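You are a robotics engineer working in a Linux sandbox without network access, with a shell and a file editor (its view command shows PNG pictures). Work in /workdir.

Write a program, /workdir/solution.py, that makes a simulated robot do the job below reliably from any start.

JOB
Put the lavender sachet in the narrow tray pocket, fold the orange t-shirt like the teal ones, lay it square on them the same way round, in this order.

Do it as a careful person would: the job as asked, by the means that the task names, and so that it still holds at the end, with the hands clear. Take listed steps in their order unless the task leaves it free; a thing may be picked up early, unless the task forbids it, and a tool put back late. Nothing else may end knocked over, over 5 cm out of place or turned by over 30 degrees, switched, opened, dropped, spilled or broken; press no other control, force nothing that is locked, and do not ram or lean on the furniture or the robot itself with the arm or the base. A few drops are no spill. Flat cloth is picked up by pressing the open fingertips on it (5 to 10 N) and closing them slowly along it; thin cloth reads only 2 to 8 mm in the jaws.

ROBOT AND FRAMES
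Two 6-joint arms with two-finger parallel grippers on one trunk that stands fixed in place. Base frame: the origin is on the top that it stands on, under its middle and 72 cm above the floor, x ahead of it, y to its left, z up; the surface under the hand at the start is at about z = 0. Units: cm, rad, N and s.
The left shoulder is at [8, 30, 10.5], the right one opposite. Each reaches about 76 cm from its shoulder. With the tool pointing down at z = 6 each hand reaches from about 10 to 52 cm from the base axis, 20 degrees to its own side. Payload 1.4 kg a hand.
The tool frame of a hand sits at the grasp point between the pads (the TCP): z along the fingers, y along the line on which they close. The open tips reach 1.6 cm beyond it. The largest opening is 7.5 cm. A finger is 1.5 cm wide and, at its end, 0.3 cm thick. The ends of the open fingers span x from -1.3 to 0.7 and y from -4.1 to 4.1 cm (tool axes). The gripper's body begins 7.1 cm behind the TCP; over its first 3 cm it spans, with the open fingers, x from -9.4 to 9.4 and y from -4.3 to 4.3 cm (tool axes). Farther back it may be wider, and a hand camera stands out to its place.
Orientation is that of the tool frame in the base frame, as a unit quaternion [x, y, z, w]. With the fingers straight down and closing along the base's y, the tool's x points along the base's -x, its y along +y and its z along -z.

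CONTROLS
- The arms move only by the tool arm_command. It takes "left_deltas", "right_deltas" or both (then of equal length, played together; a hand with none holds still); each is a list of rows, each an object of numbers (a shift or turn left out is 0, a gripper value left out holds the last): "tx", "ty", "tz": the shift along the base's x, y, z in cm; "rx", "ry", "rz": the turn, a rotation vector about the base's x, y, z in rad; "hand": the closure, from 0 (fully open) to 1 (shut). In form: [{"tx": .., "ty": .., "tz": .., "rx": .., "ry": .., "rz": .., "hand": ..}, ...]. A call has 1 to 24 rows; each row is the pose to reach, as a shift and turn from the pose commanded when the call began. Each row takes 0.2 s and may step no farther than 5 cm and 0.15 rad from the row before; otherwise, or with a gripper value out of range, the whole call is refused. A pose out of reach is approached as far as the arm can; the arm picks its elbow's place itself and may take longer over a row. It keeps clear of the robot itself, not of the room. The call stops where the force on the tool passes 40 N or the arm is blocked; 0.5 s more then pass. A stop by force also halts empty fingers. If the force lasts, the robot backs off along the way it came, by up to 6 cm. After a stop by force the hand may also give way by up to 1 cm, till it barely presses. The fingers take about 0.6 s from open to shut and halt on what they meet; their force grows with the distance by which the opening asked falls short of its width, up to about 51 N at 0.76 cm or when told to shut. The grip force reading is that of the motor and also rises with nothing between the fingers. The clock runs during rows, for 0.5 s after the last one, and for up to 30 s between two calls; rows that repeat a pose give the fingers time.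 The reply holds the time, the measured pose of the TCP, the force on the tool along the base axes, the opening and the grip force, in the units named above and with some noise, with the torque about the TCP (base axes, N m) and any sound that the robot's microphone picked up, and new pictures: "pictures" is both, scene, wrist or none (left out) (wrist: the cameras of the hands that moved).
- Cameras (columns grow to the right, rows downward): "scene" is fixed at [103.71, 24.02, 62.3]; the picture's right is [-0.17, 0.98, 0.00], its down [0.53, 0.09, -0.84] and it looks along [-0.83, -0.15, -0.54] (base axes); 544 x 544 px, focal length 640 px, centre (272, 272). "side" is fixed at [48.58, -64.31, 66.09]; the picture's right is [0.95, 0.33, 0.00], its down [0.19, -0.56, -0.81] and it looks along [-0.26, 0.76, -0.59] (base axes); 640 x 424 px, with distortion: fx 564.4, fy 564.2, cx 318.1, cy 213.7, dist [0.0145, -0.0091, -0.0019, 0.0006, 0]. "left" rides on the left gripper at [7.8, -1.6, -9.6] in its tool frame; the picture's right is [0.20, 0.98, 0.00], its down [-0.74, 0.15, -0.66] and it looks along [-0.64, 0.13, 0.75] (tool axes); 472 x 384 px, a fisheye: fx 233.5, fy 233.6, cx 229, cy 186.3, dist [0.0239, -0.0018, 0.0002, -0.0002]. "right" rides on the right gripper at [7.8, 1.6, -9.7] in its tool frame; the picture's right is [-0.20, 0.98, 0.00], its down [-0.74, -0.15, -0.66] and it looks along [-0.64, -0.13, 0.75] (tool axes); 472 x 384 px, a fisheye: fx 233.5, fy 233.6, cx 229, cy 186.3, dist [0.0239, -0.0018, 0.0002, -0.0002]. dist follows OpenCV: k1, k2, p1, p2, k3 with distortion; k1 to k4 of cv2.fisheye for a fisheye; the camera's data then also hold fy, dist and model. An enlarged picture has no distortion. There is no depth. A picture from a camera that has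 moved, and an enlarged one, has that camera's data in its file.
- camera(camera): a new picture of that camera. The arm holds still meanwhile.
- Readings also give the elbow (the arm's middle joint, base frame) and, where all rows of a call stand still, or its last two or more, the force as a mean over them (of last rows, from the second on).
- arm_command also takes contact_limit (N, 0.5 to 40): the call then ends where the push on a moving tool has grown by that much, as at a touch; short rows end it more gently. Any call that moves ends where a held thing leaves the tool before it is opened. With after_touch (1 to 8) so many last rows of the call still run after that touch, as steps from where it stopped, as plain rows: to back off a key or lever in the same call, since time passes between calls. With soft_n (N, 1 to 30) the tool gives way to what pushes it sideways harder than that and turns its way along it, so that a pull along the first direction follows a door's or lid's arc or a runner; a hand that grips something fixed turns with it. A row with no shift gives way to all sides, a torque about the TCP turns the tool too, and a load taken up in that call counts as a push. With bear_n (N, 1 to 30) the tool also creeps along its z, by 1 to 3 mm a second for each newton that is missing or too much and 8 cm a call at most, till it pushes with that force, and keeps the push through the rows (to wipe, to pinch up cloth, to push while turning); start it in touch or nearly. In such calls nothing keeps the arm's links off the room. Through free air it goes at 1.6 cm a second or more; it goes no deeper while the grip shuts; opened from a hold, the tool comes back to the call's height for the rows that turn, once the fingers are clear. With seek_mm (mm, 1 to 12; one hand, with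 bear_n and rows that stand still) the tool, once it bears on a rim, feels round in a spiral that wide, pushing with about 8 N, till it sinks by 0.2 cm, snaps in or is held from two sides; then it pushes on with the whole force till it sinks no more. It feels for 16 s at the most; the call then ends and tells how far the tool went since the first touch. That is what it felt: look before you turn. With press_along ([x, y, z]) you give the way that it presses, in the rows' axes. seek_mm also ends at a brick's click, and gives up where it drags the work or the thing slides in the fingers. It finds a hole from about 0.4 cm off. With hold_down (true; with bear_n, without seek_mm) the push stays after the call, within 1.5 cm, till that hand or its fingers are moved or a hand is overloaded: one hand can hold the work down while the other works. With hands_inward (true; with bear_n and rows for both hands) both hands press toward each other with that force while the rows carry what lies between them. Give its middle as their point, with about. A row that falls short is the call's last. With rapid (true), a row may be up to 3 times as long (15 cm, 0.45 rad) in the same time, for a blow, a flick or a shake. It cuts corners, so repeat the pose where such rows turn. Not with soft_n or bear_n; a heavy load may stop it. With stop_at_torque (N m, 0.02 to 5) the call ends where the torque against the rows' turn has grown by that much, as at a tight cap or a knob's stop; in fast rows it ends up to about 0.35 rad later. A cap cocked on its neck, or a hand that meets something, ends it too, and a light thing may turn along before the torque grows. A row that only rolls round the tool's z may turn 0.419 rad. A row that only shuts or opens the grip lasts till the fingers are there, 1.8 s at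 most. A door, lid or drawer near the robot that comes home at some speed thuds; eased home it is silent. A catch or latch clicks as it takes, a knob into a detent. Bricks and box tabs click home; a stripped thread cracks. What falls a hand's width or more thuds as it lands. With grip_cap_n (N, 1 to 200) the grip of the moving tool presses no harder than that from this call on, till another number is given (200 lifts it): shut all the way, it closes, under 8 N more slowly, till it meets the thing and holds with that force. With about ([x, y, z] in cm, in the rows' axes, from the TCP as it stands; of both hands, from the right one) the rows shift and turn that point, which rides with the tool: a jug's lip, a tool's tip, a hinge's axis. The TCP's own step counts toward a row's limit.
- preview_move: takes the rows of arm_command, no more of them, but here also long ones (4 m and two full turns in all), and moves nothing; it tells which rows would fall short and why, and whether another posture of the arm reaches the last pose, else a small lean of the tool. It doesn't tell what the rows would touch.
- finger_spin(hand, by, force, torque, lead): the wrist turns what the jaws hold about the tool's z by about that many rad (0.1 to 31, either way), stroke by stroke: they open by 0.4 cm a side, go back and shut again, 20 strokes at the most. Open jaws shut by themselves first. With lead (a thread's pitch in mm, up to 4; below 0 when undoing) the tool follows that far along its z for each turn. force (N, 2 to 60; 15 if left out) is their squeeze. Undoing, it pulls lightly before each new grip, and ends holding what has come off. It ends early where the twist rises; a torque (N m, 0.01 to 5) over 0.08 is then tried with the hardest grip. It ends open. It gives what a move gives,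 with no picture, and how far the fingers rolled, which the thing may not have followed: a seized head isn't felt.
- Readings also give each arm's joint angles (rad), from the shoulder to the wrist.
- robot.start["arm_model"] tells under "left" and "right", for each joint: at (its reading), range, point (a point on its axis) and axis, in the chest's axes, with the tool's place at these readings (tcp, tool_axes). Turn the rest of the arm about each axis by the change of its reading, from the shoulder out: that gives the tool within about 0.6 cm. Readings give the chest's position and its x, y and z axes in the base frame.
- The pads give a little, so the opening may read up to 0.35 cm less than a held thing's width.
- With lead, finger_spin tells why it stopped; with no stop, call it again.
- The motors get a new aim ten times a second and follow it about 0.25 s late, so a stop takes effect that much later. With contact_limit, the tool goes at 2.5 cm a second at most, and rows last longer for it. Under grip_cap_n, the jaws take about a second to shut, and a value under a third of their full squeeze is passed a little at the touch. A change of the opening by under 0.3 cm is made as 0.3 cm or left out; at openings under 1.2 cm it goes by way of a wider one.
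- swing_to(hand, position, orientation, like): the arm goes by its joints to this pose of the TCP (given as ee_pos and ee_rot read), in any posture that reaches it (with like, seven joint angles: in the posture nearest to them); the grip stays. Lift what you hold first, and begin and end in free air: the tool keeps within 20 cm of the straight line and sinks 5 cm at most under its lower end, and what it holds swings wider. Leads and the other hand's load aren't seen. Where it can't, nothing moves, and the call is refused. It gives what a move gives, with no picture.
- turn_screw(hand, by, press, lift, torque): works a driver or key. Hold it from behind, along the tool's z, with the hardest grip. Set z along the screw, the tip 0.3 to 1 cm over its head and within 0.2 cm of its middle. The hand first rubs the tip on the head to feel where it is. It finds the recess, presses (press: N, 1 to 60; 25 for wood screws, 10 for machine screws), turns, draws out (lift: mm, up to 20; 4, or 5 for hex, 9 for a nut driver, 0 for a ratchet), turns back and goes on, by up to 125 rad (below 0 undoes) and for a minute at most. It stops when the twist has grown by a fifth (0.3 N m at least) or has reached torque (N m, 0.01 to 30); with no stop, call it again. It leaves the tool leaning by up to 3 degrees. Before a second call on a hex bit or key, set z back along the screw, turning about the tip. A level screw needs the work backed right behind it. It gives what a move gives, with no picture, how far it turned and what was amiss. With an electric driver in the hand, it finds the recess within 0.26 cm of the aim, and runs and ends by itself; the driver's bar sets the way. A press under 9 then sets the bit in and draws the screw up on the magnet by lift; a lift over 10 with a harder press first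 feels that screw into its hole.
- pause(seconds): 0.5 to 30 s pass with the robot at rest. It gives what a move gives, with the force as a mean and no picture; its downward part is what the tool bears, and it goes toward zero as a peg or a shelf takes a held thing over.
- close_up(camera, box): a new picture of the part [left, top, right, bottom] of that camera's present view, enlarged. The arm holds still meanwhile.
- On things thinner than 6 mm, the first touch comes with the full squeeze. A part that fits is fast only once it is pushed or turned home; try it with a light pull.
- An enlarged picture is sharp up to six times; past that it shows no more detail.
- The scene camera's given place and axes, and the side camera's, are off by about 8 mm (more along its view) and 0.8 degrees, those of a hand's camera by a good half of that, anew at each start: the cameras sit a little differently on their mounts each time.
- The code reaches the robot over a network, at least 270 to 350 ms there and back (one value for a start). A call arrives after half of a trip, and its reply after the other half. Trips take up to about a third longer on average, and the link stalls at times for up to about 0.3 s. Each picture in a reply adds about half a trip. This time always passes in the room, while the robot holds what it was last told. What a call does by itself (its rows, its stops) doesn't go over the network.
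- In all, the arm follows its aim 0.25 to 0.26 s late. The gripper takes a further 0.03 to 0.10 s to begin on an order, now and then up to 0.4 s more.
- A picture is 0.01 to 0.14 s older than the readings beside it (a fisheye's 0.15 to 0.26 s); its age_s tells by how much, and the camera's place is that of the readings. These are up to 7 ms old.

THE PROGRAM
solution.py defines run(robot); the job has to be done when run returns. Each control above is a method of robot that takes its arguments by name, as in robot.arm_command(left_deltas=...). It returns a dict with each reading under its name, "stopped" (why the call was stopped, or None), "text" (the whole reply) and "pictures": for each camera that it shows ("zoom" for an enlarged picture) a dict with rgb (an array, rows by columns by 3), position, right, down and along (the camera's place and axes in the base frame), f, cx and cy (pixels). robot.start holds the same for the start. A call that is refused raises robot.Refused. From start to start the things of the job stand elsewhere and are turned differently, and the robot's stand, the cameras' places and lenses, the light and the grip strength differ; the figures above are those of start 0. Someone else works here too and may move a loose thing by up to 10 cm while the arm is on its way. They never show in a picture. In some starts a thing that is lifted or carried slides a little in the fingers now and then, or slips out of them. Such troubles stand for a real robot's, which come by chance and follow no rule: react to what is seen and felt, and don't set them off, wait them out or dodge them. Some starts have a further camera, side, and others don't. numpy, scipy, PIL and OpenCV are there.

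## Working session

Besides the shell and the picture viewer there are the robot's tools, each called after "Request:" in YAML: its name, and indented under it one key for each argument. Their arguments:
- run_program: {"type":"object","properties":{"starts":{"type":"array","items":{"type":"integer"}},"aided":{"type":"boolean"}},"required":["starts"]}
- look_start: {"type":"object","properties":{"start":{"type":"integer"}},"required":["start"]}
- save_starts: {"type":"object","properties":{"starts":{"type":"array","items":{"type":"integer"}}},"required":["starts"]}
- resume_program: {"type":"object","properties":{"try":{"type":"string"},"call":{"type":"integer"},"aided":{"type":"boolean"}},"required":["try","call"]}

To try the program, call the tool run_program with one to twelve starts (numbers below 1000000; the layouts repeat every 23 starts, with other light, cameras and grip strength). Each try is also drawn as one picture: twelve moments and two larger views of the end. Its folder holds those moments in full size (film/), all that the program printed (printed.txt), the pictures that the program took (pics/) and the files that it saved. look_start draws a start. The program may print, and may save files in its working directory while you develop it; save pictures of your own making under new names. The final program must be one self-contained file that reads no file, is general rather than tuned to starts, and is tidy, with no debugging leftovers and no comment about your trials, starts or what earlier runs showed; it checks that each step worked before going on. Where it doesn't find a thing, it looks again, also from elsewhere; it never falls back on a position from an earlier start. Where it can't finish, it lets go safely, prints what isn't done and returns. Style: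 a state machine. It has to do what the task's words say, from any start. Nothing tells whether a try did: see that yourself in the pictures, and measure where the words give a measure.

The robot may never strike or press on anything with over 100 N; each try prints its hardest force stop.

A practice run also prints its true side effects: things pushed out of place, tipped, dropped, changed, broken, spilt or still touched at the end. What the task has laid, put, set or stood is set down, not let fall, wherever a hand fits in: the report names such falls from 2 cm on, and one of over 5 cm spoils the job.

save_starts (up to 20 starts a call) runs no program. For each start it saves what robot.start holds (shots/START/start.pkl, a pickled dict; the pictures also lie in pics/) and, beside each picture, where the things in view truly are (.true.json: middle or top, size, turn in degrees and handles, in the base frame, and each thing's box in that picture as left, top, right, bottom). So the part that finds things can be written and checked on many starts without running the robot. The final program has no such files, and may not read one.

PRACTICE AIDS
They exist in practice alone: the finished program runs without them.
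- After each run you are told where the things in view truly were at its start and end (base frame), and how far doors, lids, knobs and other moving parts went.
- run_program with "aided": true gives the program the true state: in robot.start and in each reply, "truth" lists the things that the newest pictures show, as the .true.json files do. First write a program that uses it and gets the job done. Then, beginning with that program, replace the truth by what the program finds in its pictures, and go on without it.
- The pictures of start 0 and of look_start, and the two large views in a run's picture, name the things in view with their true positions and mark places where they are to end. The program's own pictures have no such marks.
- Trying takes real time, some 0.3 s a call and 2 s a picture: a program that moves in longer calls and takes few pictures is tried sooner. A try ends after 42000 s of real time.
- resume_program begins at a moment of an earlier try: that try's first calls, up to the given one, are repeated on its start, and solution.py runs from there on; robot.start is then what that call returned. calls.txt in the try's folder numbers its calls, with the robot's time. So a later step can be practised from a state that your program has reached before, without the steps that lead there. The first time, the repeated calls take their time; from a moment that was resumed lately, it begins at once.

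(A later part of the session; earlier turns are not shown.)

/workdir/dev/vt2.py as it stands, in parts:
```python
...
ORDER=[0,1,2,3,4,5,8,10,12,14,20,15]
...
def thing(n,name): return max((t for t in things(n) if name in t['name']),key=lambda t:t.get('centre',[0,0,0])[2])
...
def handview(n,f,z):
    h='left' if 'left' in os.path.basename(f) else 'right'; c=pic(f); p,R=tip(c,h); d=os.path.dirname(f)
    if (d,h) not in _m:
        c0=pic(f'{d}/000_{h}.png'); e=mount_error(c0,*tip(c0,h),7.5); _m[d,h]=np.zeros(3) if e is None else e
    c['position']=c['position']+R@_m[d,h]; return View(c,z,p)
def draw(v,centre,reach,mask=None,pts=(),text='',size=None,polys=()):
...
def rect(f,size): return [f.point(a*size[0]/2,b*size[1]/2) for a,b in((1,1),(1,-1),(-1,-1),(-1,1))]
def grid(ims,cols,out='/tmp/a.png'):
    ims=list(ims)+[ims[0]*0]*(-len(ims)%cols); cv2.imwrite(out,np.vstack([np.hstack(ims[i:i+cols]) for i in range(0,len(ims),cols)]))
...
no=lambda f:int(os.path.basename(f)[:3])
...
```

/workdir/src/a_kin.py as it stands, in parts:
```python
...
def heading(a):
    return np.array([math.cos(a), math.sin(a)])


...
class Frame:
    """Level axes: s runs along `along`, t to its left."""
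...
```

```bash
cd /workdir && ls runs/ | tail -30; ls runs/014_start3*; cat runs/014_start3*/log.txt | cut -c1-260 | grep -v '^TRUTH' | head -120; cat sheet.py dev/vt2.py
```

```text
012_start2
012_start20
012_start3
012_start4
012_start5
012_start8
013_start0
013_start1
013_start10
013_start12
013_start14
013_start15
013_start2
013_start20
013_start3
013_start4
013_start5
013_start8
014_start0
014_start1
014_start10
014_start12
014_start14
014_start15
014_start2
014_start20
014_start3
014_start4
014_start5
014_start8
calls.txt
film
film.png
log.txt
pics
printed.txt
solution.py
VARIANT two False dip 0.75 slide 2.8
STATE survey
[1.9 real 5] n6 gap41.8 l cmd[26.0, 26.0, 19.0] at[26.1, 26.1, 19.2] Fz2.5 w7.51 r cmd[26.0, -26.0, 19.0] at[26.2, -26.1, 19.4] Fz2.3 w7.51 scene
  PILE err s -1.6 t -0.2 yaw 1.9 pocket -1.6
[4.2 real 6] n6 gap42.8 l cmd[35.2, 30.2, 9.0] at[34.7, 29.9, 9.3] Fz-1.2 w7.51 left
  PILE err s 0.4 t 0.3 yaw 2.7 pocket 0.4
STATE stow_sachet
[6.5 real 6] n6 gap41.8 l cmd[26.0, 22.6, 19.0] at[25.9, 22.4, 18.5] Fz-2.4 w7.51 r cmd[26.0, -29.4, 19.0] at[26.0, -29.0, 19.1] Fz2.2 w7.51 scene
[10.7 real 9] n16 gap30.2 l cmd[48.6, 12.1, 4.2] at[48.9, 12.2, 4.5] Fz2.1 w7.51 left
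[12.9 real 4] n6 gap29.5 l cmd[48.8, 11.2, 0.7] at[48.9, 11.2, 1.4] Fz1.4 w7.51 
[16.2 real 7] n1 gap29.7 l cmd[48.8, 11.2, 0.7] at[48.8, 11.3, 1.1] Fz0.2 w4.05 
[20.6 real 13] n18 gap29.5 l cmd[47.0, 32.2, 1.3] at[47.0, 32.2, 1.7] Fz3.9 w4.05 
[25.1 real 14] n11 gap48.7 l cmd[47.0, 32.2, 6.5] at[46.8, 32.2, 5.8] Fz-2.4 w7.48 left
STATE check_sachet
[28.5 real 7] n12 gap41.8 l cmd[26.0, 22.6, 19.0] at[26.4, 22.6, 19.0] Fz2.1 w7.48 r cmd[26.0, -29.4, 19.0] at[26.0, -29.1, 19.0] Fz0.9 w7.51 scene
STATE take_first_sleeve
[34.3 real 12] n23 gap3.3 l cmd[33.6, -10.8, 4.8] at[33.8, -10.7, 5.3] Fz1.1 w3.98 left
  GRIP left [32.1, -9.9] moved [-1.1, -0.6] corner2 scene_err [0.2, 1.3] wrist_err [-0.9, 0.8] yaw -163 z [0.1, 0.03, -1.0]
[39.0 real 82] n13 gap3.1 l cmd[32.5, -11.3, -0.9] at[33.3, -12.1, 0.9] Fz2.2 w0.24 
[44.6 real 178] n24 gap2.2 l cmd[33.0, 11.6, 28.5] at[32.9, 11.5, 27.4] Fz-4.0 w0.24 scene
STATE spread_by_sleeves
[50.1 real 112] n20 gap12.7 r cmd[30.1, -14.7, 4.8] at[30.1, -14.6, 5.1] Fz2.5 w3.91 right
  GRIP right [28.9, -13.5] moved [-0.2, 2.1] corner3 scene_err [0.9, -1.0] wrist_err [0.7, 1.2] yaw 136 z [0.0, -0.0, -1.0]
[54.6 real 117] n13 gap12.7 r cmd[29.8, -12.5, -0.9] at[30.8, -11.8, 0.5] Fz9.3 w0.24 
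[59.8 real 160] n21 gap11.5 l cmd[24.0, 17.1, 38.5] at[23.9, 17.0, 38.4] Fz2.7 w0.24 r cmd[24.0, -23.9, 38.5] at[23.8, -23.7, 37.8] Fz-2.7 w0.24 
[63.4 real 90] n13 gap27.9 l cmd[55.0, 17.1, 2.0] at[54.5, 17.0, 2.4] Fz-0.6 w0.24 r cmd[55.0, -23.9, 2.0] at[55.3, -23.5, 2.5] Fz-2.2 w0.24 
[71.0 real 204] n7 gap29.1 l cmd[55.0, 17.1, 9.0] at[55.0, 17.0, 7.9] Fz3.4 w2.79 r cmd[55.0, -23.9, 9.0] at[55.0, -23.6, 8.1] Fz2.6 w2.75 
STATE spread_by_hem
[73.6 real 25] n9 gap31.3 l cmd[26.0, 22.6, 19.0] at[26.1, 22.3, 19.2] Fz0.8 w2.79 r cmd[26.0, -29.4, 19.0] at[26.5, -29.6, 19.4] Fz3.4 w2.75 scene
[77.2 real 9] n9 gap13.9 l cmd[31.3, 13.4, 4.8] at[31.4, 13.5, 5.3] Fz0.9 w3.98 r cmd[26.3, -13.5, 4.8] at[26.4, -13.7, 5.3] Fz1.5 w4.05 right/left
  GRIP left [30.8, 14.9] moved [0.5, 0.1] corner1 scene_err [-0.1, -0.5] wrist_err [0.4, -0.4] yaw 16 z [-0.0, -0.0, -1.0]
  GRIP right [25.8, -14.2] moved [1.0, 0.2] corner0 scene_err [-0.7, 0.3] wrist_err [0.3, 0.6] yaw -37 z [-0.0, 0.0, -1.0]
[81.8 real 88] n13 gap13.6 l cmd[31.9, 13.5, -0.9] at[32.1, 12.9, 0.2] Fz7.3 w0.27 r cmd[27.3, -13.3, -0.9] at[28.0, -12.4, 0.4] Fz8.4 w0.31 
[87.8 real 150] n24 gap13.6 l cmd[55.5, 9.9, 37.5] at[56.0, 9.7, 36.6] Fz0.3 w0.27 r cmd[55.5, -16.6, 37.5] at[55.6, -16.4, 36.8] Fz-8.9 w0.31 
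[91.8 real 96] n16 gap11.0 l cmd[19.0, 9.9, 1.4] at[19.3, 9.5, 1.6] Fz-0.3 w0.27 r cmd[19.0, -16.6, 1.4] at[19.4, -16.2, 1.3] Fz0.5 w0.31 
[95.3 real 66] n7 gap11.0 l cmd[19.0, 9.9, 8.4] at[18.9, 10.1, 7.9] Fz-3.5 w2.86 r cmd[19.0, -16.6, 8.4] at[18.9, -16.7, 7.8] Fz-2.3 w2.75 
STATE check_flat
[97.3 real 6] n6 gap18.6 l cmd[26.0, 22.6, 19.0] at[26.2, 23.0, 18.7] Fz-2.3 w2.86 r cmd[26.0, -29.4, 19.0] at[25.9, -29.3, 18.7] Fz-2.6 w2.75 scene
  MEASURE hem [17.1, -3.5] dir -1.0 len 42.2 width 28.8 area 1361 neck s,t [41.8, 0.1]
STATE fold_sides
  overhang left (27, 30, 33) 9.6
  overhang left (3, 6) 6.3
[100.2 real 7] n7 gap26.7 l cmd[20.9, 11.0, 4.8] at[21.1, 11.3, 5.4] Fz2.2 w3.13 left
  GRIP left [20.9, 11.1] moved [-0.0, -0.8]  yaw -1 z [-0.0, -0.0, -1.0]
[104.8 real 73] n13 gap26.5 l cmd[20.8, 10.2, -0.9] at[20.9, 9.5, 0.2] Fz8.2 w0.24 
[106.8 real 55] n6 gap12.5 l cmd[20.7, 2.6, 1.3] at[20.7, 2.5, 1.5] Fz-0.5 w0.24 
[109.1 real 52] n7 gap9.5 l cmd[20.7, -0.5, 8.3] at[20.9, -0.6, 8.0] Fz0.3 w2.79 
STATE fold_sides
[111.5 real 8] n8 gap14.5 l cmd[26.0, 22.6, 19.0] at[25.9, 22.5, 18.6] Fz-2.1 w2.79 r cmd[26.0, -29.4, 19.0] at[26.0, -29.3, 18.8] Fz-2.7 w2.75 scene
  overhang left (27, 30, 33) 9.4
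  overhang left (3, 6) 1.0
[114.8 real 9] n9 gap36.1 l cmd[47.4, 13.6, 4.8] at[47.4, 13.4, 5.3] Fz2.8 w3.47 left
  GRIP left [47.4, 14.4] moved [-0.0, -0.1]  yaw -1 z [0.1, -0.0, -1.0]
[123.4 real 246] n13 gap36.1 l cmd[47.4, 13.4, -0.9] at[47.7, 13.0, 0.4] Fz6.6 w0.2 
[126.4 real 76] n11 gap17.7 l cmd[47.2, -1.3, 1.7] at[47.0, -1.5, 2.1] Fz-1.6 w0.2 
[128.9 real 47] n7 gap16.0 l cmd[47.1, -4.4, 8.7] at[47.1, -4.3, 7.8] Fz3.5 w2.82 
STATE fold_sides
[131.7 real 7] n10 gap18.3 l cmd[26.0, 22.6, 19.0] at[26.3, 22.5, 19.2] Fz2.1 w2.82 r cmd[26.0, -29.4, 19.0] at[26.0, -29.3, 18.8] Fz-1.5 w2.75 scene
  overhang left (27, 30, 33) 1.3
  overhang left (3, 6) 1.1
  overhang right (27, 30, 33) 10.8
  overhang right (3, 6) 6.0
[134.6 real 6] n7 gap28.3 r cmd[20.4, -17.9, 4.8] at[20.7, -18.2, 5.0] Fz1.9 w3.06 right
  GRIP right [20.4, -18.1] moved [0.0, 0.7]  yaw -1 z [-0.0, -0.0, -1.0]
[138.3 real 46] n13 gap28.5 r cmd[20.4, -17.2, -0.9] at[20.8, -16.6, 0.3] Fz11.9 w0.2 
[140.3 real 45] n6 gap13.5 r cmd[20.5, -10.0, 1.3] at[20.5, -9.9, 1.3] Fz-1.3 w0.2 
[142.5 real 39] n7 gap9.9 r cmd[20.6, -6.8, 8.3] at[21.0, -7.1, 7.6] Fz-2.1 w2.75 
STATE fold_sides
[144.9 real 6] n8 gap14.5 l cmd[26.0, 22.6, 19.0] at[26.3, 22.6, 19.2] Fz2.4 w2.82 r cmd[26.0, -29.4, 19.0] at[26.0, -29.4, 18.5] Fz-1.3 w2.75 scene
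  overhang left (27, 30, 33) 1.2
  overhang left (3, 6) 1.0
  overhang right (27, 30, 33) 10.0
  overhang right (3, 6) 1.8
[148.3 real 7] n9 gap37.5 r cmd[46.8, -22.3, 4.8] at[46.9, -22.5, 5.3] Fz1.2 w3.64 right
  GRIP right [46.8, -23.4] moved [-0.0, -0.1]  yaw -1 z [-0.0, -0.0, -1.0]
[152.8 real 99] n13 gap38.8 r cmd[46.8, -22.4, -0.9] at[46.9, -22.1, 0.3] Fz5.7 w0.24 
[155.9 real 68] n11 gap18.1 r cmd[47.1, -5.9, 1.7] at[47.0, -6.0, 2.0] Fz-2.6 w0.2 
[158.1 real 43] n7 gap15.2 r cmd[47.1, -2.7, 8.7] at[47.2, -3.2, 7.8] Fz-3.2 w2.79 
STATE fold_sides
[160.9 real 19] n10 gap17.9 l cmd[26.0, 22.6, 19.0] at[26.3, 22.6, 19.1] Fz1.7 w2.82 r cmd[26.0, -29.4, 19.0] at[26.6, -29.2, 19.4] Fz3.7 w2.79 scene
  overhang left (27, 30, 33) 1.2
  overhang left (3, 6) 1.0
  overhang right (27, 30, 33) 0.6
  overhang right (3, 6) 1.6
STATE fold_in_half
  MEASURE hem [16.8, -4.0] dir -0.2 len 41.8 width 18.8 area 852 neck s,t [41.2, -0.5]
[165.0 real 10] n12 gap6.2 l cmd[54.8, 3.4, 4.8] at[54.9, 3.7, 5.7] Fz1.6 w4.79 r cmd[54.8, -11.8, 4.8] at[54.8, -12.2, 5.9] Fz2.1 w4.79 right/left
  GRIP left [56.6, 3.2] moved [0.3, -0.0]  yaw -67 z [0.22, -0.52, -0.83]
  GRIP right [57.2, -11.6] moved [0.9, -0.0]  yaw 67 z [0.19, 0.44, -0.88]
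[175.0 real 220] n13 gap6.2 l cmd[55.1, 3.4, -0.9] at[55.6, 2.7, 1.0] Fz3.8 w0.31 r cmd[55.7, -11.8, -0.9] at[55.9, -11.3, 1.2] Fz5.0 w0.31 
[179.2 real 99] n16 gap5.4 l cmd[20.1, 3.5, 3.0] at[20.6, 3.0, 3.7] Fz3.1 w0.31 r cmd[20.1, -11.6, 3.0] at[20.4, -10.9, 3.7] Fz1.4 w0.31 
[181.4 real 58] n7 gap3.8 l cmd[17.0, 3.5, 10.0] at[17.0, 3.3, 9.4] Fz-3.6 w2.82 r cmd[16.9, -11.6, 10.0] at[16.5, -11.6, 9.5] Fz-4.0 w2.79 
STATE stack
[184.4 real 14] n11 gap7.4 l cmd[26.0, 22.6, 19.0] at[25.9, 22.6, 19.1] Fz-2.0 w2.82 r cmd[26.0, -29.4, 19.0] at[25.8, -28.9, 18.9] Fz-3.4 w2.79 scene
[188.3 real 10] n10 gap16.3 l cmd[20.9, 6.2, 5.7] at[21.3, 6.2, 5.9] Fz2.6 w6.53 r cmd[20.8, -13.4, 5.7] at[21.0, -13.7, 6.1] Fz1.7 w6.49 right/left
  GRIP left [20.9, 6.7] moved [-0.0, -0.1]  yaw 0 z [-0.0, -0.68, -0.73]
  GRIP right [20.8, -14.2] moved [-0.0, -0.2]  yaw 0 z [0.0, 0.68, -0.73]
  FAULT stopped in row 9 (left hand): the force on the tool passed its limit at 40 N (the readings are from after the stop); the commanded pose is now the measured one | time_s: 191.4 left_ee_pos: [21.36, 6.82, 3.74] left_ee_rot: [-0.02, 0.935, -0.354, 0.001] 
[191.4 real 8] n20 gap7.2 l cmd[20.9, 3.9, -0.5] at[21.4, 5.8, 2.5] Fz2.7 w6.53 r cmd[20.8, -11.4, -0.5] at[21.2, -13.4, 2.5] Fz-0.3 w6.49 
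TROUBLE stack stopped in row 9 (left hand): the force on the tool passed its limit at 40 N (the readings are from after the stop); the commanded pose is now the measured one
[193.8 real 7] n8 gap20.4 l cmd[26.0, 22.6, 19.0] at[25.9, 22.1, 18.7] Fz-3.7 w6.53 r cmd[26.0, -29.4, 19.0] at[25.8, -29.1, 18.5] Fz-3.4 w6.49 scene
STATE stack
[197.7 real 10] n10 gap16.3 l cmd[20.9, 6.2, 5.7] at[21.1, 6.2, 6.0] Fz2.3 w6.53 r cmd[20.8, -13.4, 5.7] at[21.2, -13.2, 5.6] Fz1.3 w6.49 right/left
  GRIP left [20.9, 6.8] moved [-0.0, -0.0]  yaw 0 z [-0.0, -0.68, -0.73]
  GRIP right [20.8, -14.0] moved [-0.0, -0.0]  yaw 0 z [0.0, 0.68, -0.73]
  FAULT stopped in row 10 (left hand): the force on the tool passed its limit at 40 N (the readings are from after the stop); the commanded pose is now the measured one | time_s: 201.0 left_ee_pos: [21.42, 6.4, 3.75] left_ee_rot: [-0.024, 0.935, -0.355, 0.0] l
[201.0 real 8] n20 gap7.1 l cmd[20.9, 4.0, -0.5] at[21.4, 5.3, 2.6] Fz2.0 w6.53 r cmd[20.8, -11.2, -0.5] at[21.3, -12.9, 2.5] Fz4.6 w6.49 
TROUBLE stack stopped in row 10 (left hand): the force on the tool passed its limit at 40 N (the readings are from after the stop); the commanded pose is now the measured one
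[203.4 real 6] n8 gap19.7 l cmd[26.0, 22.6, 19.0] at[25.8, 22.1, 19.1] Fz-4.5 w6.53 r cmd[26.0, -29.4, 19.0] at[25.6, -29.0, 18.6] Fz-3.3 w6.49 scene
STATE stack
[207.5 real 10] n10 gap16.3 l cmd[20.9, 6.2, 5.7] at[21.1, 6.2, 6.1] Fz2.5 w6.53 r cmd[20.8, -13.4, 5.7] at[21.2, -13.6, 5.6] Fz2.5 w6.49 right/left
  GRIP left [20.9, 6.8] moved [-0.0, -0.0]  yaw 0 z [-0.0, -0.68, -0.73]
  GRIP right [20.8, -13.7] moved [0.0, 0.3]  yaw 0 z [0.0, 0.68, -0.73]
  FAULT stopped in row 10 (right hand): the force on the tool passed its limit at 44 N (the readings are from after the stop); the commanded pose is now the measured one | time_s: 210.6 left_ee_pos: [21.22, 6.65, 3.72] left_ee_rot: [-0.026, 0.936, -0.352, -0.0
[210.6 real 8] n20 gap6.8 l cmd[20.9, 4.0, -0.5] at[21.2, 5.6, 2.5] Fz1.9 w6.53 r cmd[20.9, -10.9, -0.5] at[21.3, -12.9, 2.6] Fz4.1 w6.49 
TROUBLE stack stopped in row 10 (right hand): the force on the tool passed its limit at 44 N (the readings are from after the stop); the commanded pose is now the measured one
[213.0 real 7] n8 gap19.9 l cmd[26.0, 22.6, 19.0] at[25.9, 22.2, 18.8] Fz-4.4 w6.53 r cmd[26.0, -29.4, 19.0] at[25.8, -28.7, 18.6] Fz-3.0 w6.49 scene
STATE stack
[216.9 real 10] n10 gap16.3 l cmd[20.9, 6.2, 5.7] at[21.1, 6.6, 6.1] Fz2.7 w6.53 r cmd[20.8, -13.4, 5.7] at[21.2, -13.3, 5.6] Fz0.8 w6.49 right/left
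  GRIP left [20.9, 6.8] moved [-0.0, -0.0]  yaw 0 z [-0.0, -0.68, -0.73]
import sys,glob,json,numpy as np,cv2
# sheet.py out cell kind run starts... : one row per start
out,cell,kind,run=sys.argv[1],int(sys.argv[2]),sys.argv[3],sys.argv[4]
rows=[]
for n in sys.argv[5:]:
    fs=sorted(glob.glob(f'runs/{run}_start{n}/pics/*_{kind}.png')); ims=[]
    for f in fs:
        im=cv2.imread(f); s=min(cell/im.shape[1],cell*.8/im.shape[0]); im=cv2.resize(im,None,fx=s,fy=s,interpolation=cv2.INTER_AREA)
        c=np.zeros((int(cell*.8)+1,cell,3),np.uint8); c[:im.shape[0],:im.shape[1]]=im[:c.shape[0],:cell]
        cv2.putText(c,n+':'+f.split('/')[-1][:3],(2,12),0,.45,(0,0,0),3); cv2.putText(c,n+':'+f.split('/')[-1][:3],(2,12),0,.45,(255,255,255),1); ims.append(c)
    rows.append(ims)
m=max(map(len,rows)); z=np.zeros((int(cell*.8)+1,cell,3),np.uint8)
cv2.imwrite(out,np.vstack([np.hstack(r+[z]*(m-len(r))) for r in rows]))
"""helpers for offline vision tests (src version)"""
import sys,glob,json,re,time,pickle,os
for f in ('a_kin','b_arms','c_see'): exec(open(f'/workdir/src/{f}.py').read())
EDGE={0:62,1:62,2:62,3:62,4:62,5:67,6:62,7:62,8:62,9:60,10:67,11:62,12:62,13:59,14:62,15:54.5,16:67,17:62,18:59,19:62,20:62,21:62,22:62}
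ORDER=[0,1,2,3,4,5,8,10,12,14,20,15]
def things(n): return json.load(open(f'/workdir/shots/{n%23}/pics/000_scene.true.json'))['things']
def thing(n,name): return max((t for t in things(n) if name in t['name']),key=lambda t:t.get('centre',[0,0,0])[2])
def tablemask(n):
    t=thing(n,'laundry tray'); f=Frame(t['centre'][:2],heading(math.radians(t['yaw']-90)))
    return (GRID[...,0]>9)&(GRID[...,0]<EDGE[n%23]-1.5)&(f.t(GRID)<-13)&(f.t(GRID)>-80)
def pic(f):
    c=json.load(open(f[:-4]+'.json')); c['rgb']=cv2.imread(f)[:,:,::-1].copy()
    for k in('position','right','down','along'): c[k]=np.array(c[k])
    return c
def tip(c,h):
    s=SIDE[h]; C=np.array([[.2*s,.98,0],[-.74,.15*s,-.66],[-.64,.13*s,.75]]); R=np.array([c['right'],c['down'],c['along']]).T@C
    U,_,V=np.linalg.svd(R); R=U@V
    return c['position']+R@[-7.8,1.6*s,11.25],R
_m={}
def handview(n,f,z):
    h='left' if 'left' in os.path.basename(f) else 'right'; c=pic(f); p,R=tip(c,h); d=os.path.dirname(f)
    if (d,h) not in _m:
        c0=pic(f'{d}/000_{h}.png'); e=mount_error(c0,*tip(c0,h),7.5); _m[d,h]=np.zeros(3) if e is None else e
    c['position']=c['position']+R@_m[d,h]; return View(c,z,p)
def draw(v,centre,reach,mask=None,pts=(),text='',size=None,polys=()):
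    im=(np.clip(v.rgb,0,1)*255).astype(np.uint8)[:,:,::-1].copy(); im[~v.seen]//=3
    px=lambda p:tuple(int(round(x)) for x in ((np.asarray(p)[:2]-CORNER)*SCALE)[::-1])
    if mask is not None: cv2.drawContours(im,cv2.findContours(mask.astype(np.uint8),cv2.RETR_LIST,cv2.CHAIN_APPROX_NONE)[0],-1,(255,0,0),1)
    for P,col in polys: cv2.polylines(im,[np.array([px(p) for p in P])],True,col,1)
    for p,col in pts:
        if p is not None: cv2.circle(im,px(p),2,col,-1)
    r=int(reach*SCALE); c=px(centre); im=cv2.copyMakeBorder(im,300,300,300,300,0)[c[1]+300-r:c[1]+300+r,c[0]+300-r:c[0]+300+r][::-1,::-1].copy()
    if size: im=cv2.resize(im,(size,size),interpolation=cv2.INTER_AREA if size<2*r else cv2.INTER_LINEAR)
    cv2.putText(im,text,(2,11),0,.4,(0,0,0),3); cv2.putText(im,text,(2,11),0,.4,(255,255,255),1); return im
def rect(f,size): return [f.point(a*size[0]/2,b*size[1]/2) for a,b in((1,1),(1,-1),(-1,-1),(-1,1))]
def grid(ims,cols,out='/tmp/a.png'):
    ims=list(ims)+[ims[0]*0]*(-len(ims)%cols); cv2.imwrite(out,np.vstack([np.hstack(ims[i:i+cols]) for i in range(0,len(ims),cols)]))
def truths(d): return {l.split()[1]:json.loads(l[l.index('{'):]) for l in open(d+'/log.txt') if l.startswith('TRUTH')}
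no=lambda f:int(os.path.basename(f)[:3])
def stages(d):
    """(state tag, truth, scene file, zoom file) for each zoom of a traced run"""
    T=[(l.split()[1],json.loads(l[l.index('{'):])) for l in open(d+'/log.txt') if l.startswith('TRUTH')]
    zs=sorted(glob.glob(d+'/pics/*_zoom.png'))
    return [(tag,t,f"{d}/pics/{no(z)-1:03d}_scene.png",z) for (tag,t),z in zip(T,zs)]
```

View /workdir/start0/pics/000_scene.png

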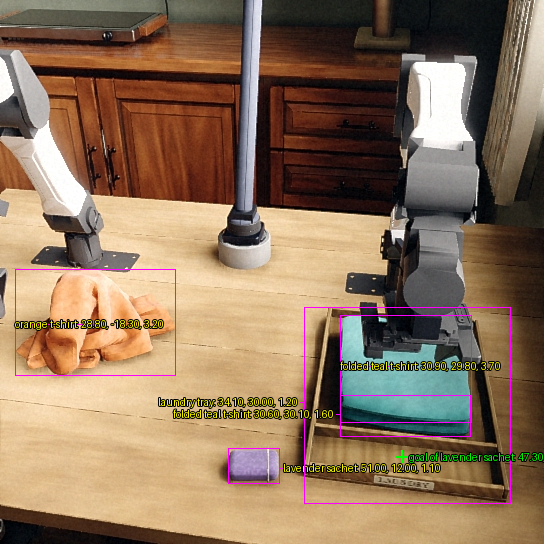

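```bash
cd /workdir && python sheet.py /tmp/a.png 200 zoom 014 3 10 15 14 && ls runs/014_start3/pics | tr '\n' ' '; cat shots/0/pics/000_scene.true.json | head -c 3000; grep TRUTH runs/014_start3/log.txt | tail -3 | cut -c1-900
```

```text
000_left.json 000_left.png 000_right.json 000_right.png 000_scene.json 000_scene.png 000_side.json 000_side.png 001_scene.json 001_scene.png 002_left.json 002_left.png 003_scene.json 003_scene.png 004_left.json 004_left.png 010_left.json 010_left.png 011_scene.json 011_scene.png 012_left.json 012_left.png 015_scene.json 015_scene.png 016_zoom.json 016_zoom.png 017_right.json 017_right.png 025_scene.json 025_scene.png 026_zoom.json 026_zoom.png 027_left.json 027_left.png 027_right.json 027_right.png 035_scene.json 035_scene.png 036_zoom.json 036_zoom.png 037_left.json 037_left.png 042_scene.json 042_scene.png 043_zoom.json 043_zoom.png 044_left.json 044_left.png 049_scene.json 049_scene.png 050_zoom.json 050_zoom.png 051_right.json 051_right.png 056_scene.json 056_scene.png 057_zoom.json 057_zoom.png 058_right.json 058_right.png 063_scene.json 063_scene.png 064_zoom.json 064_zoom.png 065_left.json 065_left.png 065_right.json 065_right.png 070_scene.json 070_scene.png 071_zoom.json 071_zoom.png 072_left.json 072_left.png 072_right.json 072_right.png 074_scene.json 074_scene.png 075_zoom.json 075_zoom.png 076_left.json 076_left.png 076_right.json 076_right.png 078_scene.json 078_scene.png 079_zoom.json 079_zoom.png 080_left.json 080_left.png 080_right.json 080_right.png 082_scene.json 082_scene.png 083_zoom.json 083_zoom.png 084_left.json 084_left.png 084_right.json 084_right.png 086_scene.json 086_scene.png 087_zoom.json 087_zoom.png 088_left.json 088_left.png 088_right.json 088_right.png 090_scene.json 090_scene.png 091_zoom.json 091_zoom.png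 092_left.json 092_left.png 092_right.json 092_right.png 094_scene.json 094_scene.png 095_zoom.json 095_zoom.png 096_left.json 096_left.png 096_right.json 096_right.png 098_scene.json 098_scene.png 099_zoom.json 099_zoom.png {"time_s": 0.0, "things": [{"name": "lavender sachet", "centre": [51.0, 12.0, 1.1], "size": [6.2, 4.0, 2.2], "yaw": 100.0, "tilt": 0, "foot_top_z": [0.0, 2.2], "box": [228, 448, 279, 483]}, {"name": "narrow tray pocket", "top": [47.3, 30.2, 0.6], "size": [22.4, 5.8], "yaw": 91.0}, {"name": "orange t-shirt", "centre": [28.8, -18.3, 3.2], "corners": [[19.5, -12.7, 0.2], [34.7, -29.0, 0.3], [38.2, -24.5, 0.4], [25.4, -6.0, 0.8]], "top_z": 11.1, "own_corners": [[36.7, -18.8, 0.1], [29.4, -18.7, 0.1], [25.1, -7.9, 0.1], [33.3, -26.6, 0.1]], "lies_open": 0.21, "neck": [20.7, -15.1, 0.5], "box": [15, 269, 175, 375]}, {"name": "folded teal t-shirt", "centre": [30.9, 29.8, 3.7], "size": [18.9, 22.9, 2.1], "yaw": 91.0, "tilt": 0, "foot_top_z": [2.7, 4.8], "box": [340, 315, 471, 422]}, {"name": "laundry tray", "centre": [34.1, 30.0, 1.2], "size": [24.0, 33.6, 2.4], "yaw": 91.0, "tilt": 0, "foot_top_z": [0.0, 2.4], "box": [304, 307, 510, 503]}, {"name": "folded teal t-shirt", "centre": [30.6, 30.1, 1.6], "size": [18.9, 22.9, 2.1], "yaw": 90.0, "tilt": 0, "foot_top_z": [0.4, 2.8], "box": [340, 395, 470, 436]}]}TRUTH stack 231.7 {"name": "orange t-shirt", "centre": [26.4, -4.2, 1.2], "corners": [[18.1, 6.8, 0.3], [16.2, -14.2, 0.8], [35.6, -14.6, 2.8], [35.2, 7.7, 1.7]], "top_z": 3.8, "own_corners": [[17.9, -9.5, 0.9], [20.0, 1.1, 0.8], [25.8, -0.8, 0.9], [27.3, -9.9, 0.5]], "lies_open": 0.33, "neck": [14.6, -5.3, 0.2]}
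TRUTH stack 241.3 {"name": "orange t-shirt", "centre": [26.4, -4.2, 1.2], "corners": [[18.1, 6.8, 0.3], [16.2, -14.2, 0.8], [35.6, -14.6, 2.8], [35.2, 7.7, 1.7]], "top_z": 3.8, "own_corners": [[17.9, -9.5, 0.9], [20.0, 1.1, 0.8], [25.8, -0.8, 0.9], [27.3, -9.9, 0.5]], "lies_open": 0.33, "neck": [14.6, -5.3, 0.2]}
TRUTH stack 250.8 {"name": "orange t-shirt", "centre": [26.4, -4.2, 1.2], "corners": [[18.1, 6.8, 0.3], [16.2, -14.2, 0.8], [35.6, -14.6, 2.8], [35.2, 7.7, 1.7]], "top_z": 3.8, "own_corners": [[17.9, -9.5, 0.9], [20.0, 1.1, 0.8], [25.8, -0.8, 0.9], [27.3, -9.9, 0.5]], "lies_open": 0.33, "neck": [14.6, -5.3, 0.2]}
```

View /tmp/a.png

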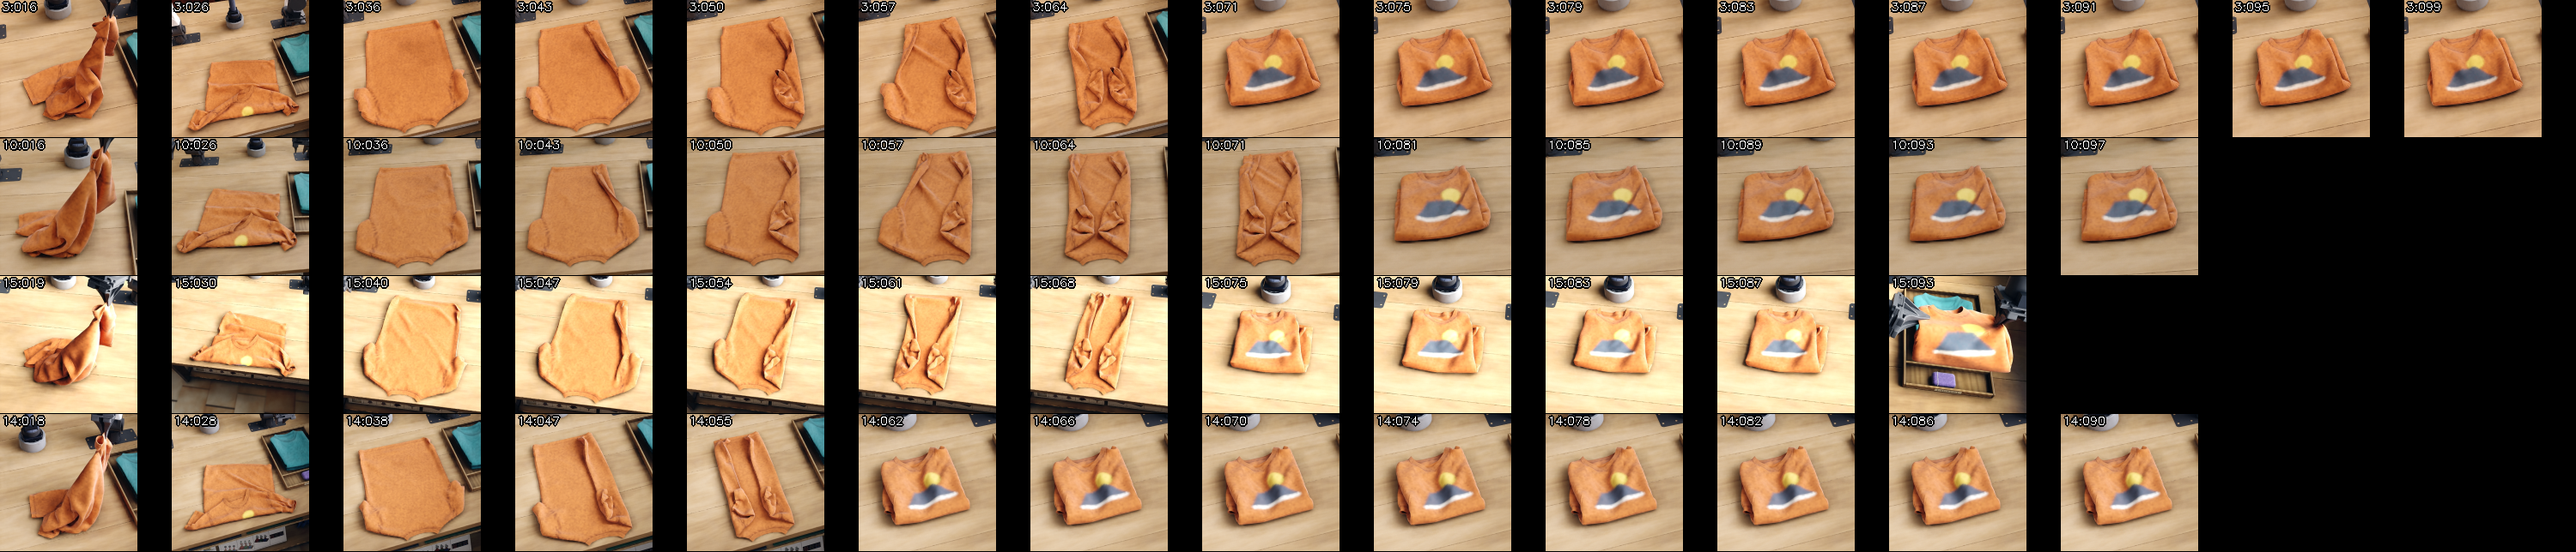

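```bash
cd /workdir && cat mont.py; python - <<'E'
import cv2,numpy as np
fs=['014_start3/pics/036_zoom','014_start3/pics/064_zoom','014_start3/pics/071_zoom','014_start10/pics/064_zoom','014_start10/pics/071_zoom','014_start10/pics/081_zoom']
ims=[]
for f in fs:
    im=cv2.imread('runs/'+f+'.png'); s=520/max(im.shape[:2]); im=cv2.resize(im,None,fx=s,fy=s); c=np.zeros((521,521,3),np.uint8); c[:im.shape[0],:im.shape[1]]=im; ims.append(c)
cv2.imwrite('/tmp/a.png',np.vstack([np.hstack(ims[:3]),np.hstack(ims[3:])]))
E
for n in 3 10 14 15; do grep TRUTH runs/014_start$n/log.txt | python -c "
import sys,json
for l in list(sys.stdin)[2:9]:
    t=json.loads(l[l.index('{'):]); print($n,l.split()[1],t['corners'],t['top_z'],t['own_corners'],t['neck'])
"; done
```

```text
#!/usr/bin/env python3
"""mont.py out cols size files... : montage"""
import sys,cv2,numpy as np,os
def mont(files,cols,size,out,labels=None):
    ims=[]
    for k,f in enumerate(files):
        im=cv2.imread(f) if isinstance(f,str) else f
        s=size/max(im.shape[:2]); im=cv2.resize(im,None,fx=s,fy=s,interpolation=cv2.INTER_AREA if s<1 else cv2.INTER_CUBIC)
        lab=labels[k] if labels else (os.path.basename(f)[:-4] if isinstance(f,str) else '')
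        cv2.putText(im,lab,(3,14),0,0.5,(0,0,0),3);cv2.putText(im,lab,(3,14),0,0.5,(255,255,255),1)
        ims.append(im)
    h=max(i.shape[0] for i in ims); w=max(i.shape[1] for i in ims)
    rows=(len(ims)+cols-1)//cols
    M=np.zeros((rows*h,cols*w,3),np.uint8)
    for k,i in enumerate(ims):
        r,c=divmod(k,cols); M[r*h:r*h+i.shape[0],c*w:c*w+i.shape[1]]=i
    cv2.imwrite(out,M)
if __name__=='__main__':
    mont(sys.argv[4:],int(sys.argv[2]),int(sys.argv[3]),sys.argv[1])
3 check_flat [[17.3, 11.1, 1.2], [16.8, -19.2, 0.2], [53.8, -20.9, 1.3], [54.0, 13.6, 1.3]] 3.2 [[16.8, -19.2, 0.2], [17.9, 11.1, 0.4], [48.5, 11.7, 0.6], [47.7, -22.1, 0.1]] [58.9, -4.1, 0.2]
3 fold_sides [[16.5, 6.0, 0.3], [16.3, -18.7, 0.2], [53.3, -20.8, 1.3], [52.3, 13.9, 1.2]] 3.1 [[16.3, -18.7, 0.2], [18.1, 0.8, 1.7], [47.2, 11.7, 0.7], [47.2, -22.1, 0.1]] [58.5, -3.8, 0.2]
3 fold_sides [[16.3, -18.7, 0.2], [53.3, -20.8, 1.3], [58.2, 4.0, 0.8], [16.6, 6.0, 0.4]] 3.9 [[16.3, -18.7, 0.2], [18.5, 0.4, 1.6], [46.9, 1.0, 1.2], [47.2, -22.1, 0.1]] [58.5, -3.8, 0.2]
3 fold_sides [[16.2, -14.5, 1.2], [51.9, -21.2, 1.1], [58.1, 3.4, 0.8], [16.4, 5.7, 0.4]] 3.9 [[17.1, -10.2, 1.3], [18.6, 0.1, 1.5], [46.7, 0.8, 1.2], [45.4, -22.1, 0.1]] [58.1, -4.4, 0.2]
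3 fold_sides [[16.4, 5.7, 0.4], [16.2, -14.4, 1.2], [56.5, -13.1, 1.0], [58.2, 3.0, 0.8]] 3.8 [[17.1, -10.1, 1.2], [18.6, 0.1, 1.5], [46.8, 1.0, 1.2], [45.5, -9.2, 2.3]] [58.0, -4.7, 0.2]
3 stack [[18.1, 6.8, 0.3], [16.2, -14.2, 0.8], [35.6, -14.6, 2.8], [35.2, 7.7, 1.7]] 3.8 [[17.9, -9.5, 0.9], [20.0, 1.1, 0.8], [25.8, -0.8, 0.9], [27.3, -9.9, 0.5]] [14.6, -5.3, 0.2]
3 stack [[18.1, 6.8, 0.3], [16.2, -14.2, 0.8], [35.6, -14.6, 2.8], [35.2, 7.7, 1.7]] 3.8 [[17.9, -9.5, 0.9], [20.0, 1.1, 0.8], [25.8, -0.8, 0.9], [27.3, -9.9, 0.5]] [14.6, -5.3, 0.2]
10 check_flat [[20.5, 5.5, 1.0], [20.5, -24.1, 1.3], [56.3, -27.6, 0.5], [57.5, 8.3, 1.2]] 2.8 [[20.5, -23.7, 0.2], [21.0, 5.1, 0.2], [51.2, 5.7, 0.5], [52.8, -24.0, 0.7]] [62.0, -8.4, 0.2]
10 fold_sides [[19.8, -0.1, 0.6], [20.0, -23.9, 0.2], [56.0, -27.5, 0.7], [55.8, 8.6, 1.4]] 3.1 [[20.0, -23.9, 0.2], [21.5, -4.6, 1.8], [49.9, 5.4, 0.5], [52.5, -24.0, 0.7]] [61.7, -8.0, 0.2]
10 fold_sides [[20.0, -23.9, 0.2], [56.1, -27.5, 0.6], [63.1, -2.7, 0.2], [19.9, -0.2, 0.9]] 3.4 [[20.0, -23.9, 0.2], [22.3, -5.5, 1.5], [50.5, -3.5, 2.4], [52.5, -24.0, 0.7]] [61.6, -8.0, 0.2]
10 fold_sides [[20.2, -18.4, 0.3], [54.2, -27.7, 0.6], [61.2, -1.5, 0.6], [19.5, -1.1, 1.0]] 3.7 [[21.3, -16.7, 3.3], [22.2, -6.3, 1.6], [50.1, -3.8, 2.4], [50.8, -23.9, 0.8]] [61.2, -8.6, 0.2]
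10 fold_sides [[19.5, -1.1, 1.0], [20.9, -22.1, 0.8], [59.6, -18.5, 0.7], [61.3, -1.7, 0.5]] 4.1 [[20.3, -19.5, 1.8], [22.2, -6.3, 1.6], [50.5, -3.7, 2.4], [51.0, -15.5, 1.7]] [61.1, -8.7, 0.2]
10 fold_sides [[19.2, -2.1, 1.0], [20.6, -20.6, 0.5], [59.6, -18.5, 0.8], [61.2, -1.6, 0.6]] 3.5 [[20.8, -16.9, 1.2], [22.0, -7.2, 1.6], [50.4, -3.7, 2.4], [51.0, -15.6, 1.7]] [61.1, -8.7, 0.2]
10 stack [[17.2, -4.5, 1.9], [19.7, -21.1, 1.1], [39.9, -20.9, 0.9], [37.8, 0.7, 1.8]] 3.5 [[23.1, -17.7, 0.9], [24.0, -7.0, 0.8], [29.7, -6.1, 0.5], [27.7, -14.8, 0.5]] [17.8, -11.4, 0.2]
14 check_flat [[18.9, 17.5, 0.2], [17.4, -13.3, 0.6], [52.7, -16.5, 0.6], [55.1, 18.2, 0.9]] 2.8 [[17.4, -13.3, 0.6], [18.9, 17.5, 0.2], [47.4, 17.2, 0.5], [47.6, -12.5, 0.1]] [59.3, 1.4, 0.2]
14 fold_sides [[16.9, 9.4, 0.3], [17.2, -12.9, 0.8], [52.9, -15.9, 0.7], [58.5, 11.0, 0.7]] 4.3 [[17.2, -12.9, 0.8], [19.5, 5.9, 3.5], [47.3, 6.1, 1.3], [47.6, -12.4, 0.1]] [58.9, 2.2, 0.2]
14 fold_sides [[17.0, 9.2, 0.2], [16.2, -8.2, 0.4], [57.1, -8.7, 0.9], [58.4, 9.9, 0.7]] 4.3 [[18.2, -4.1, 2.4], [19.4, 5.3, 3.6], [47.1, 5.0, 1.2], [48.7, -7.2, 2.7]] [58.7, 1.0, 0.2]
14 stack [[16.1, 8.3, 2.0], [17.8, -8.3, 2.1], [37.2, -8.6, 1.8], [37.0, 10.0, 0.6]] 4.2 [[19.1, -4.7, 1.3], [19.9, 2.2, 1.7], [26.1, 7.7, 1.0], [32.1, -10.1, 0.7]] [16.2, 0.8, 0.2]
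14 stack [[16.1, 8.3, 2.0], [17.8, -8.3, 2.1], [37.2, -8.6, 1.8], [37.0, 10.0, 0.7]] 4.2 [[19.1, -4.7, 1.3], [19.9, 2.2, 1.7], [26.1, 7.7, 1.0], [32.1, -10.1, 0.7]] [16.2, 0.8, 0.2]
14 stack [[16.1, 8.3, 2.0], [17.8, -8.3, 2.1], [37.2, -8.6, 1.8], [37.0, 10.0, 0.7]] 4.2 [[19.1, -4.7, 1.3], [19.9, 2.2, 1.7], [26.1, 7.7, 1.0], [32.1, -10.1, 0.7]] [16.2, 0.8, 0.2]
14 stack [[16.1, 8.3, 2.0], [17.8, -8.3, 2.1], [37.2, -8.6, 1.8], [37.0, 10.0, 0.7]] 4.2 [[19.1, -4.7, 1.3], [19.9, 2.2, 1.7], [26.1, 7.7, 1.0], [32.1, -10.1, 0.7]] [16.2, 0.8, 0.2]
15 check_flat [[10.9, -11.3, 0.9], [48.0, -14.1, 0.8], [48.9, 19.3, 0.5], [13.5, 18.2, 0.3]] 3.1 [[11.3, -10.6, 0.2], [13.5, 18.2, 0.3], [42.8, 16.6, 0.1], [40.2, -12.0, 0.9]] [53.5, 1.4, 0.2]
15 fold_sides [[10.8, -11.2, 0.8], [48.0, -14.0, 0.8], [49.4, 17.7, 1.1], [11.6, 13.0, 1.0]] 3.1 [[11.3, -10.5, 0.2], [14.0, 11.5, 2.7], [41.9, 16.3, 0.1], [40.2, -12.0, 0.9]] [53.3, 1.7, 0.2]
15 fold_sides [[10.8, -11.2, 0.8], [48.1, -13.8, 0.8], [52.8, 10.9, 0.5], [11.6, 12.9, 1.2]] 3.3 [[11.3, -10.5, 0.2], [13.7, 10.2, 3.0], [42.0, 8.0, 2.5], [40.2, -12.0, 0.9]] [53.2, 2.0, 0.2]
15 fold_sides [[11.6, 12.8, 1.2], [12.4, -12.1, 0.4], [51.9, -7.2, 0.2], [52.9, 10.5, 0.5]] 3.3 [[12.5, -11.0, 0.2], [13.7, 10.2, 3.0], [42.0, 7.8, 2.5], [40.3, -4.5, 1.3]] [53.1, 1.7, 0.2]
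15 fold_sides [[12.3, -6.1, 1.0], [51.9, -7.2, 0.2], [52.9, 10.5, 0.5], [11.6, 12.9, 1.1]] 3.3 [[12.1, -2.3, 1.8], [13.7, 10.2, 3.0], [42.0, 7.8, 2.5], [40.1, -4.6, 1.4]] [53.1, 1.6, 0.2]
15 stack [[13.8, 13.9, 0.7], [11.4, -9.6, 1.8], [30.6, -8.4, 2.9], [30.7, 13.2, 1.8]] 3.5 [[13.4, -3.1, 0.9], [15.5, 10.5, 2.2], [21.0, 4.3, 0.5], [23.0, -6.2, 1.3]] [9.4, -1.1, 0.2]
15 stack [[13.8, 14.1, 0.6], [11.1, -9.1, 1.6], [30.4, -8.4, 2.2], [30.8, 13.3, 1.7]] 3.5 [[13.3, -2.9, 0.9], [15.5, 10.8, 2.0], [21.0, 4.5, 0.5], [22.9, -6.1, 1.3]] [9.4, -0.5, 0.2]
```

View /tmp/a.png

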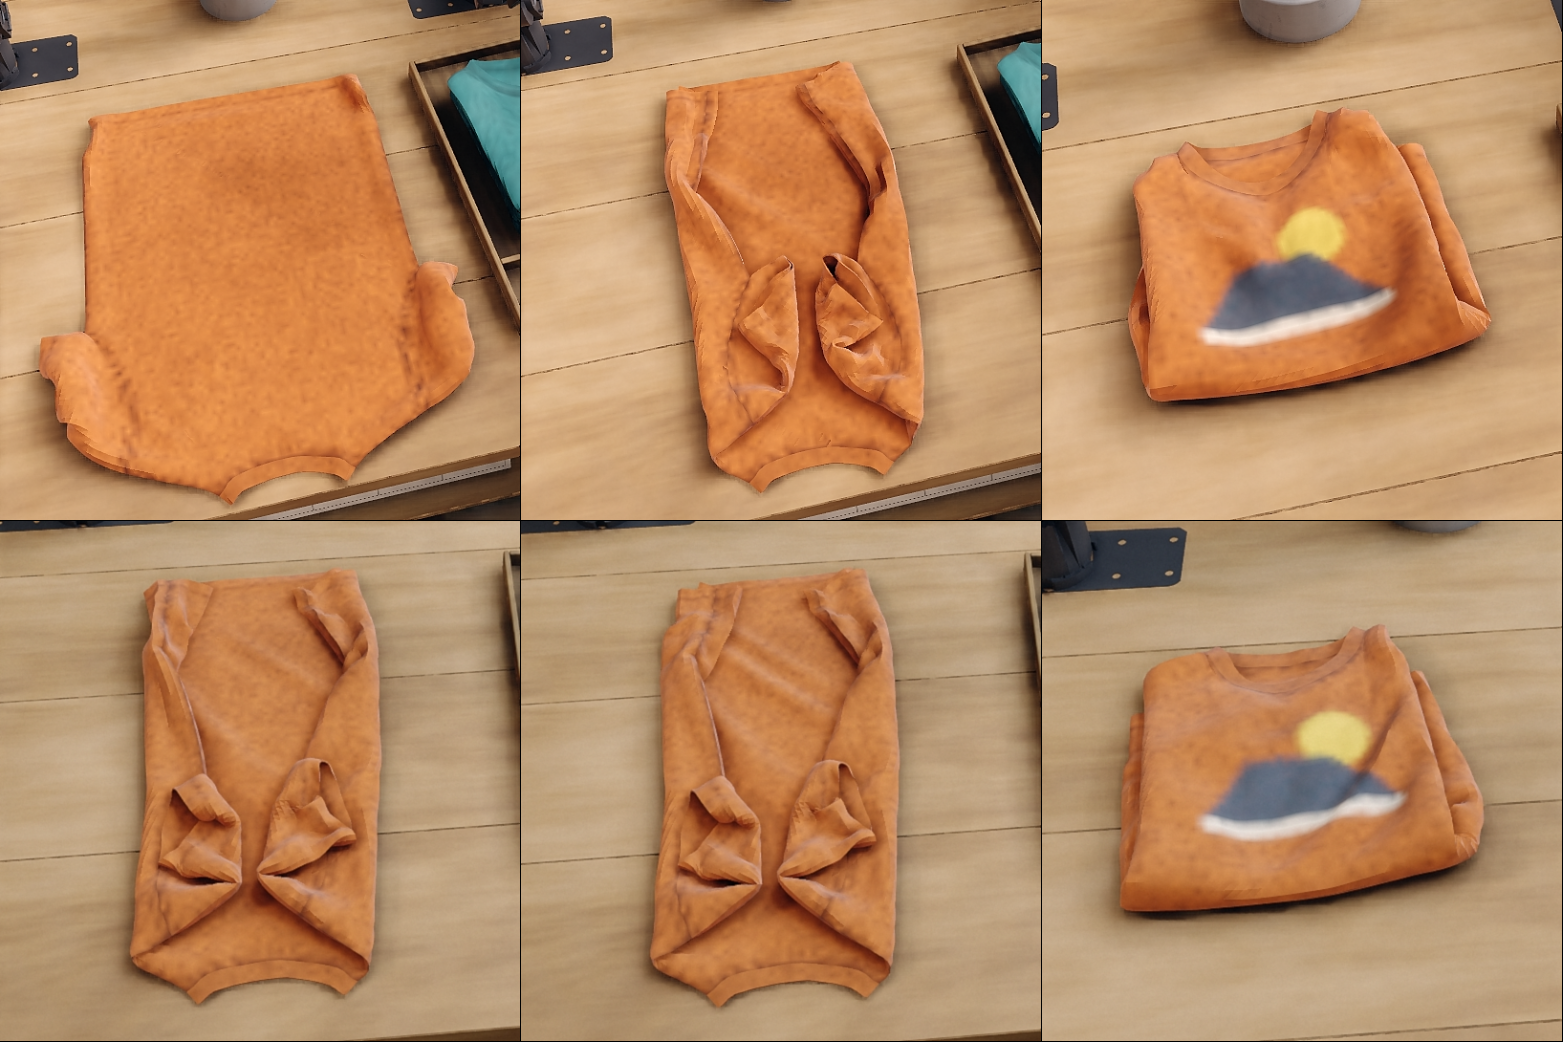

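```bash
cd /workdir
cat > /tmp/p.py <<'E'
exec(open('/workdir/dev/vt2.py').read())
ims=[]
for n in ORDER:
    d=f'runs/014_start{n}/pics'; fs=sorted(glob.glob(d+'/*_left.png'))
    po=thing(n,'pocket'); f=Frame(po['top'][:2],heading(math.radians(po['yaw']-90)))
    for k in (1,3):
        v=handview(n,fs[k],2.4)
        ims.append(draw(v,f.origin,13,polys=[(rect(f,(5.8,22.4)),(0,255,0))],text=f'{n} {no(fs[k])}',size=260))
grid(ims,6)
E
python /tmp/p.py; for n in 0 1 4 3 10; do grep -A12 'STATE stow' runs/014_start$n/log.txt | grep -E 'n18|n17|n19|n20|n21|n22' | head -1 | cut -c1-150; done
```

```text
[22.5 real 13] n17 gap32.6 l cmd[46.7, 30.0, 1.3] at[46.7, 30.0, 2.7] Fz7.4 w4.37 
[20.3 real 12] n17 gap31.5 l cmd[44.3, 34.5, 1.3] at[44.4, 34.5, 1.8] Fz2.0 w4.12 
[22.2 real 12] n18 gap29.2 l cmd[46.0, 30.7, 1.3] at[46.0, 30.9, 3.0] Fz10.7 w4.13 
[20.6 real 13] n18 gap29.5 l cmd[47.0, 32.2, 1.3] at[47.0, 32.2, 1.7] Fz3.9 w4.05 
[21.1 real 13] n17 gap33.7 l cmd[49.2, 24.5, 1.3] at[49.2, 24.5, 2.3] Fz7.0 w3.99 
```

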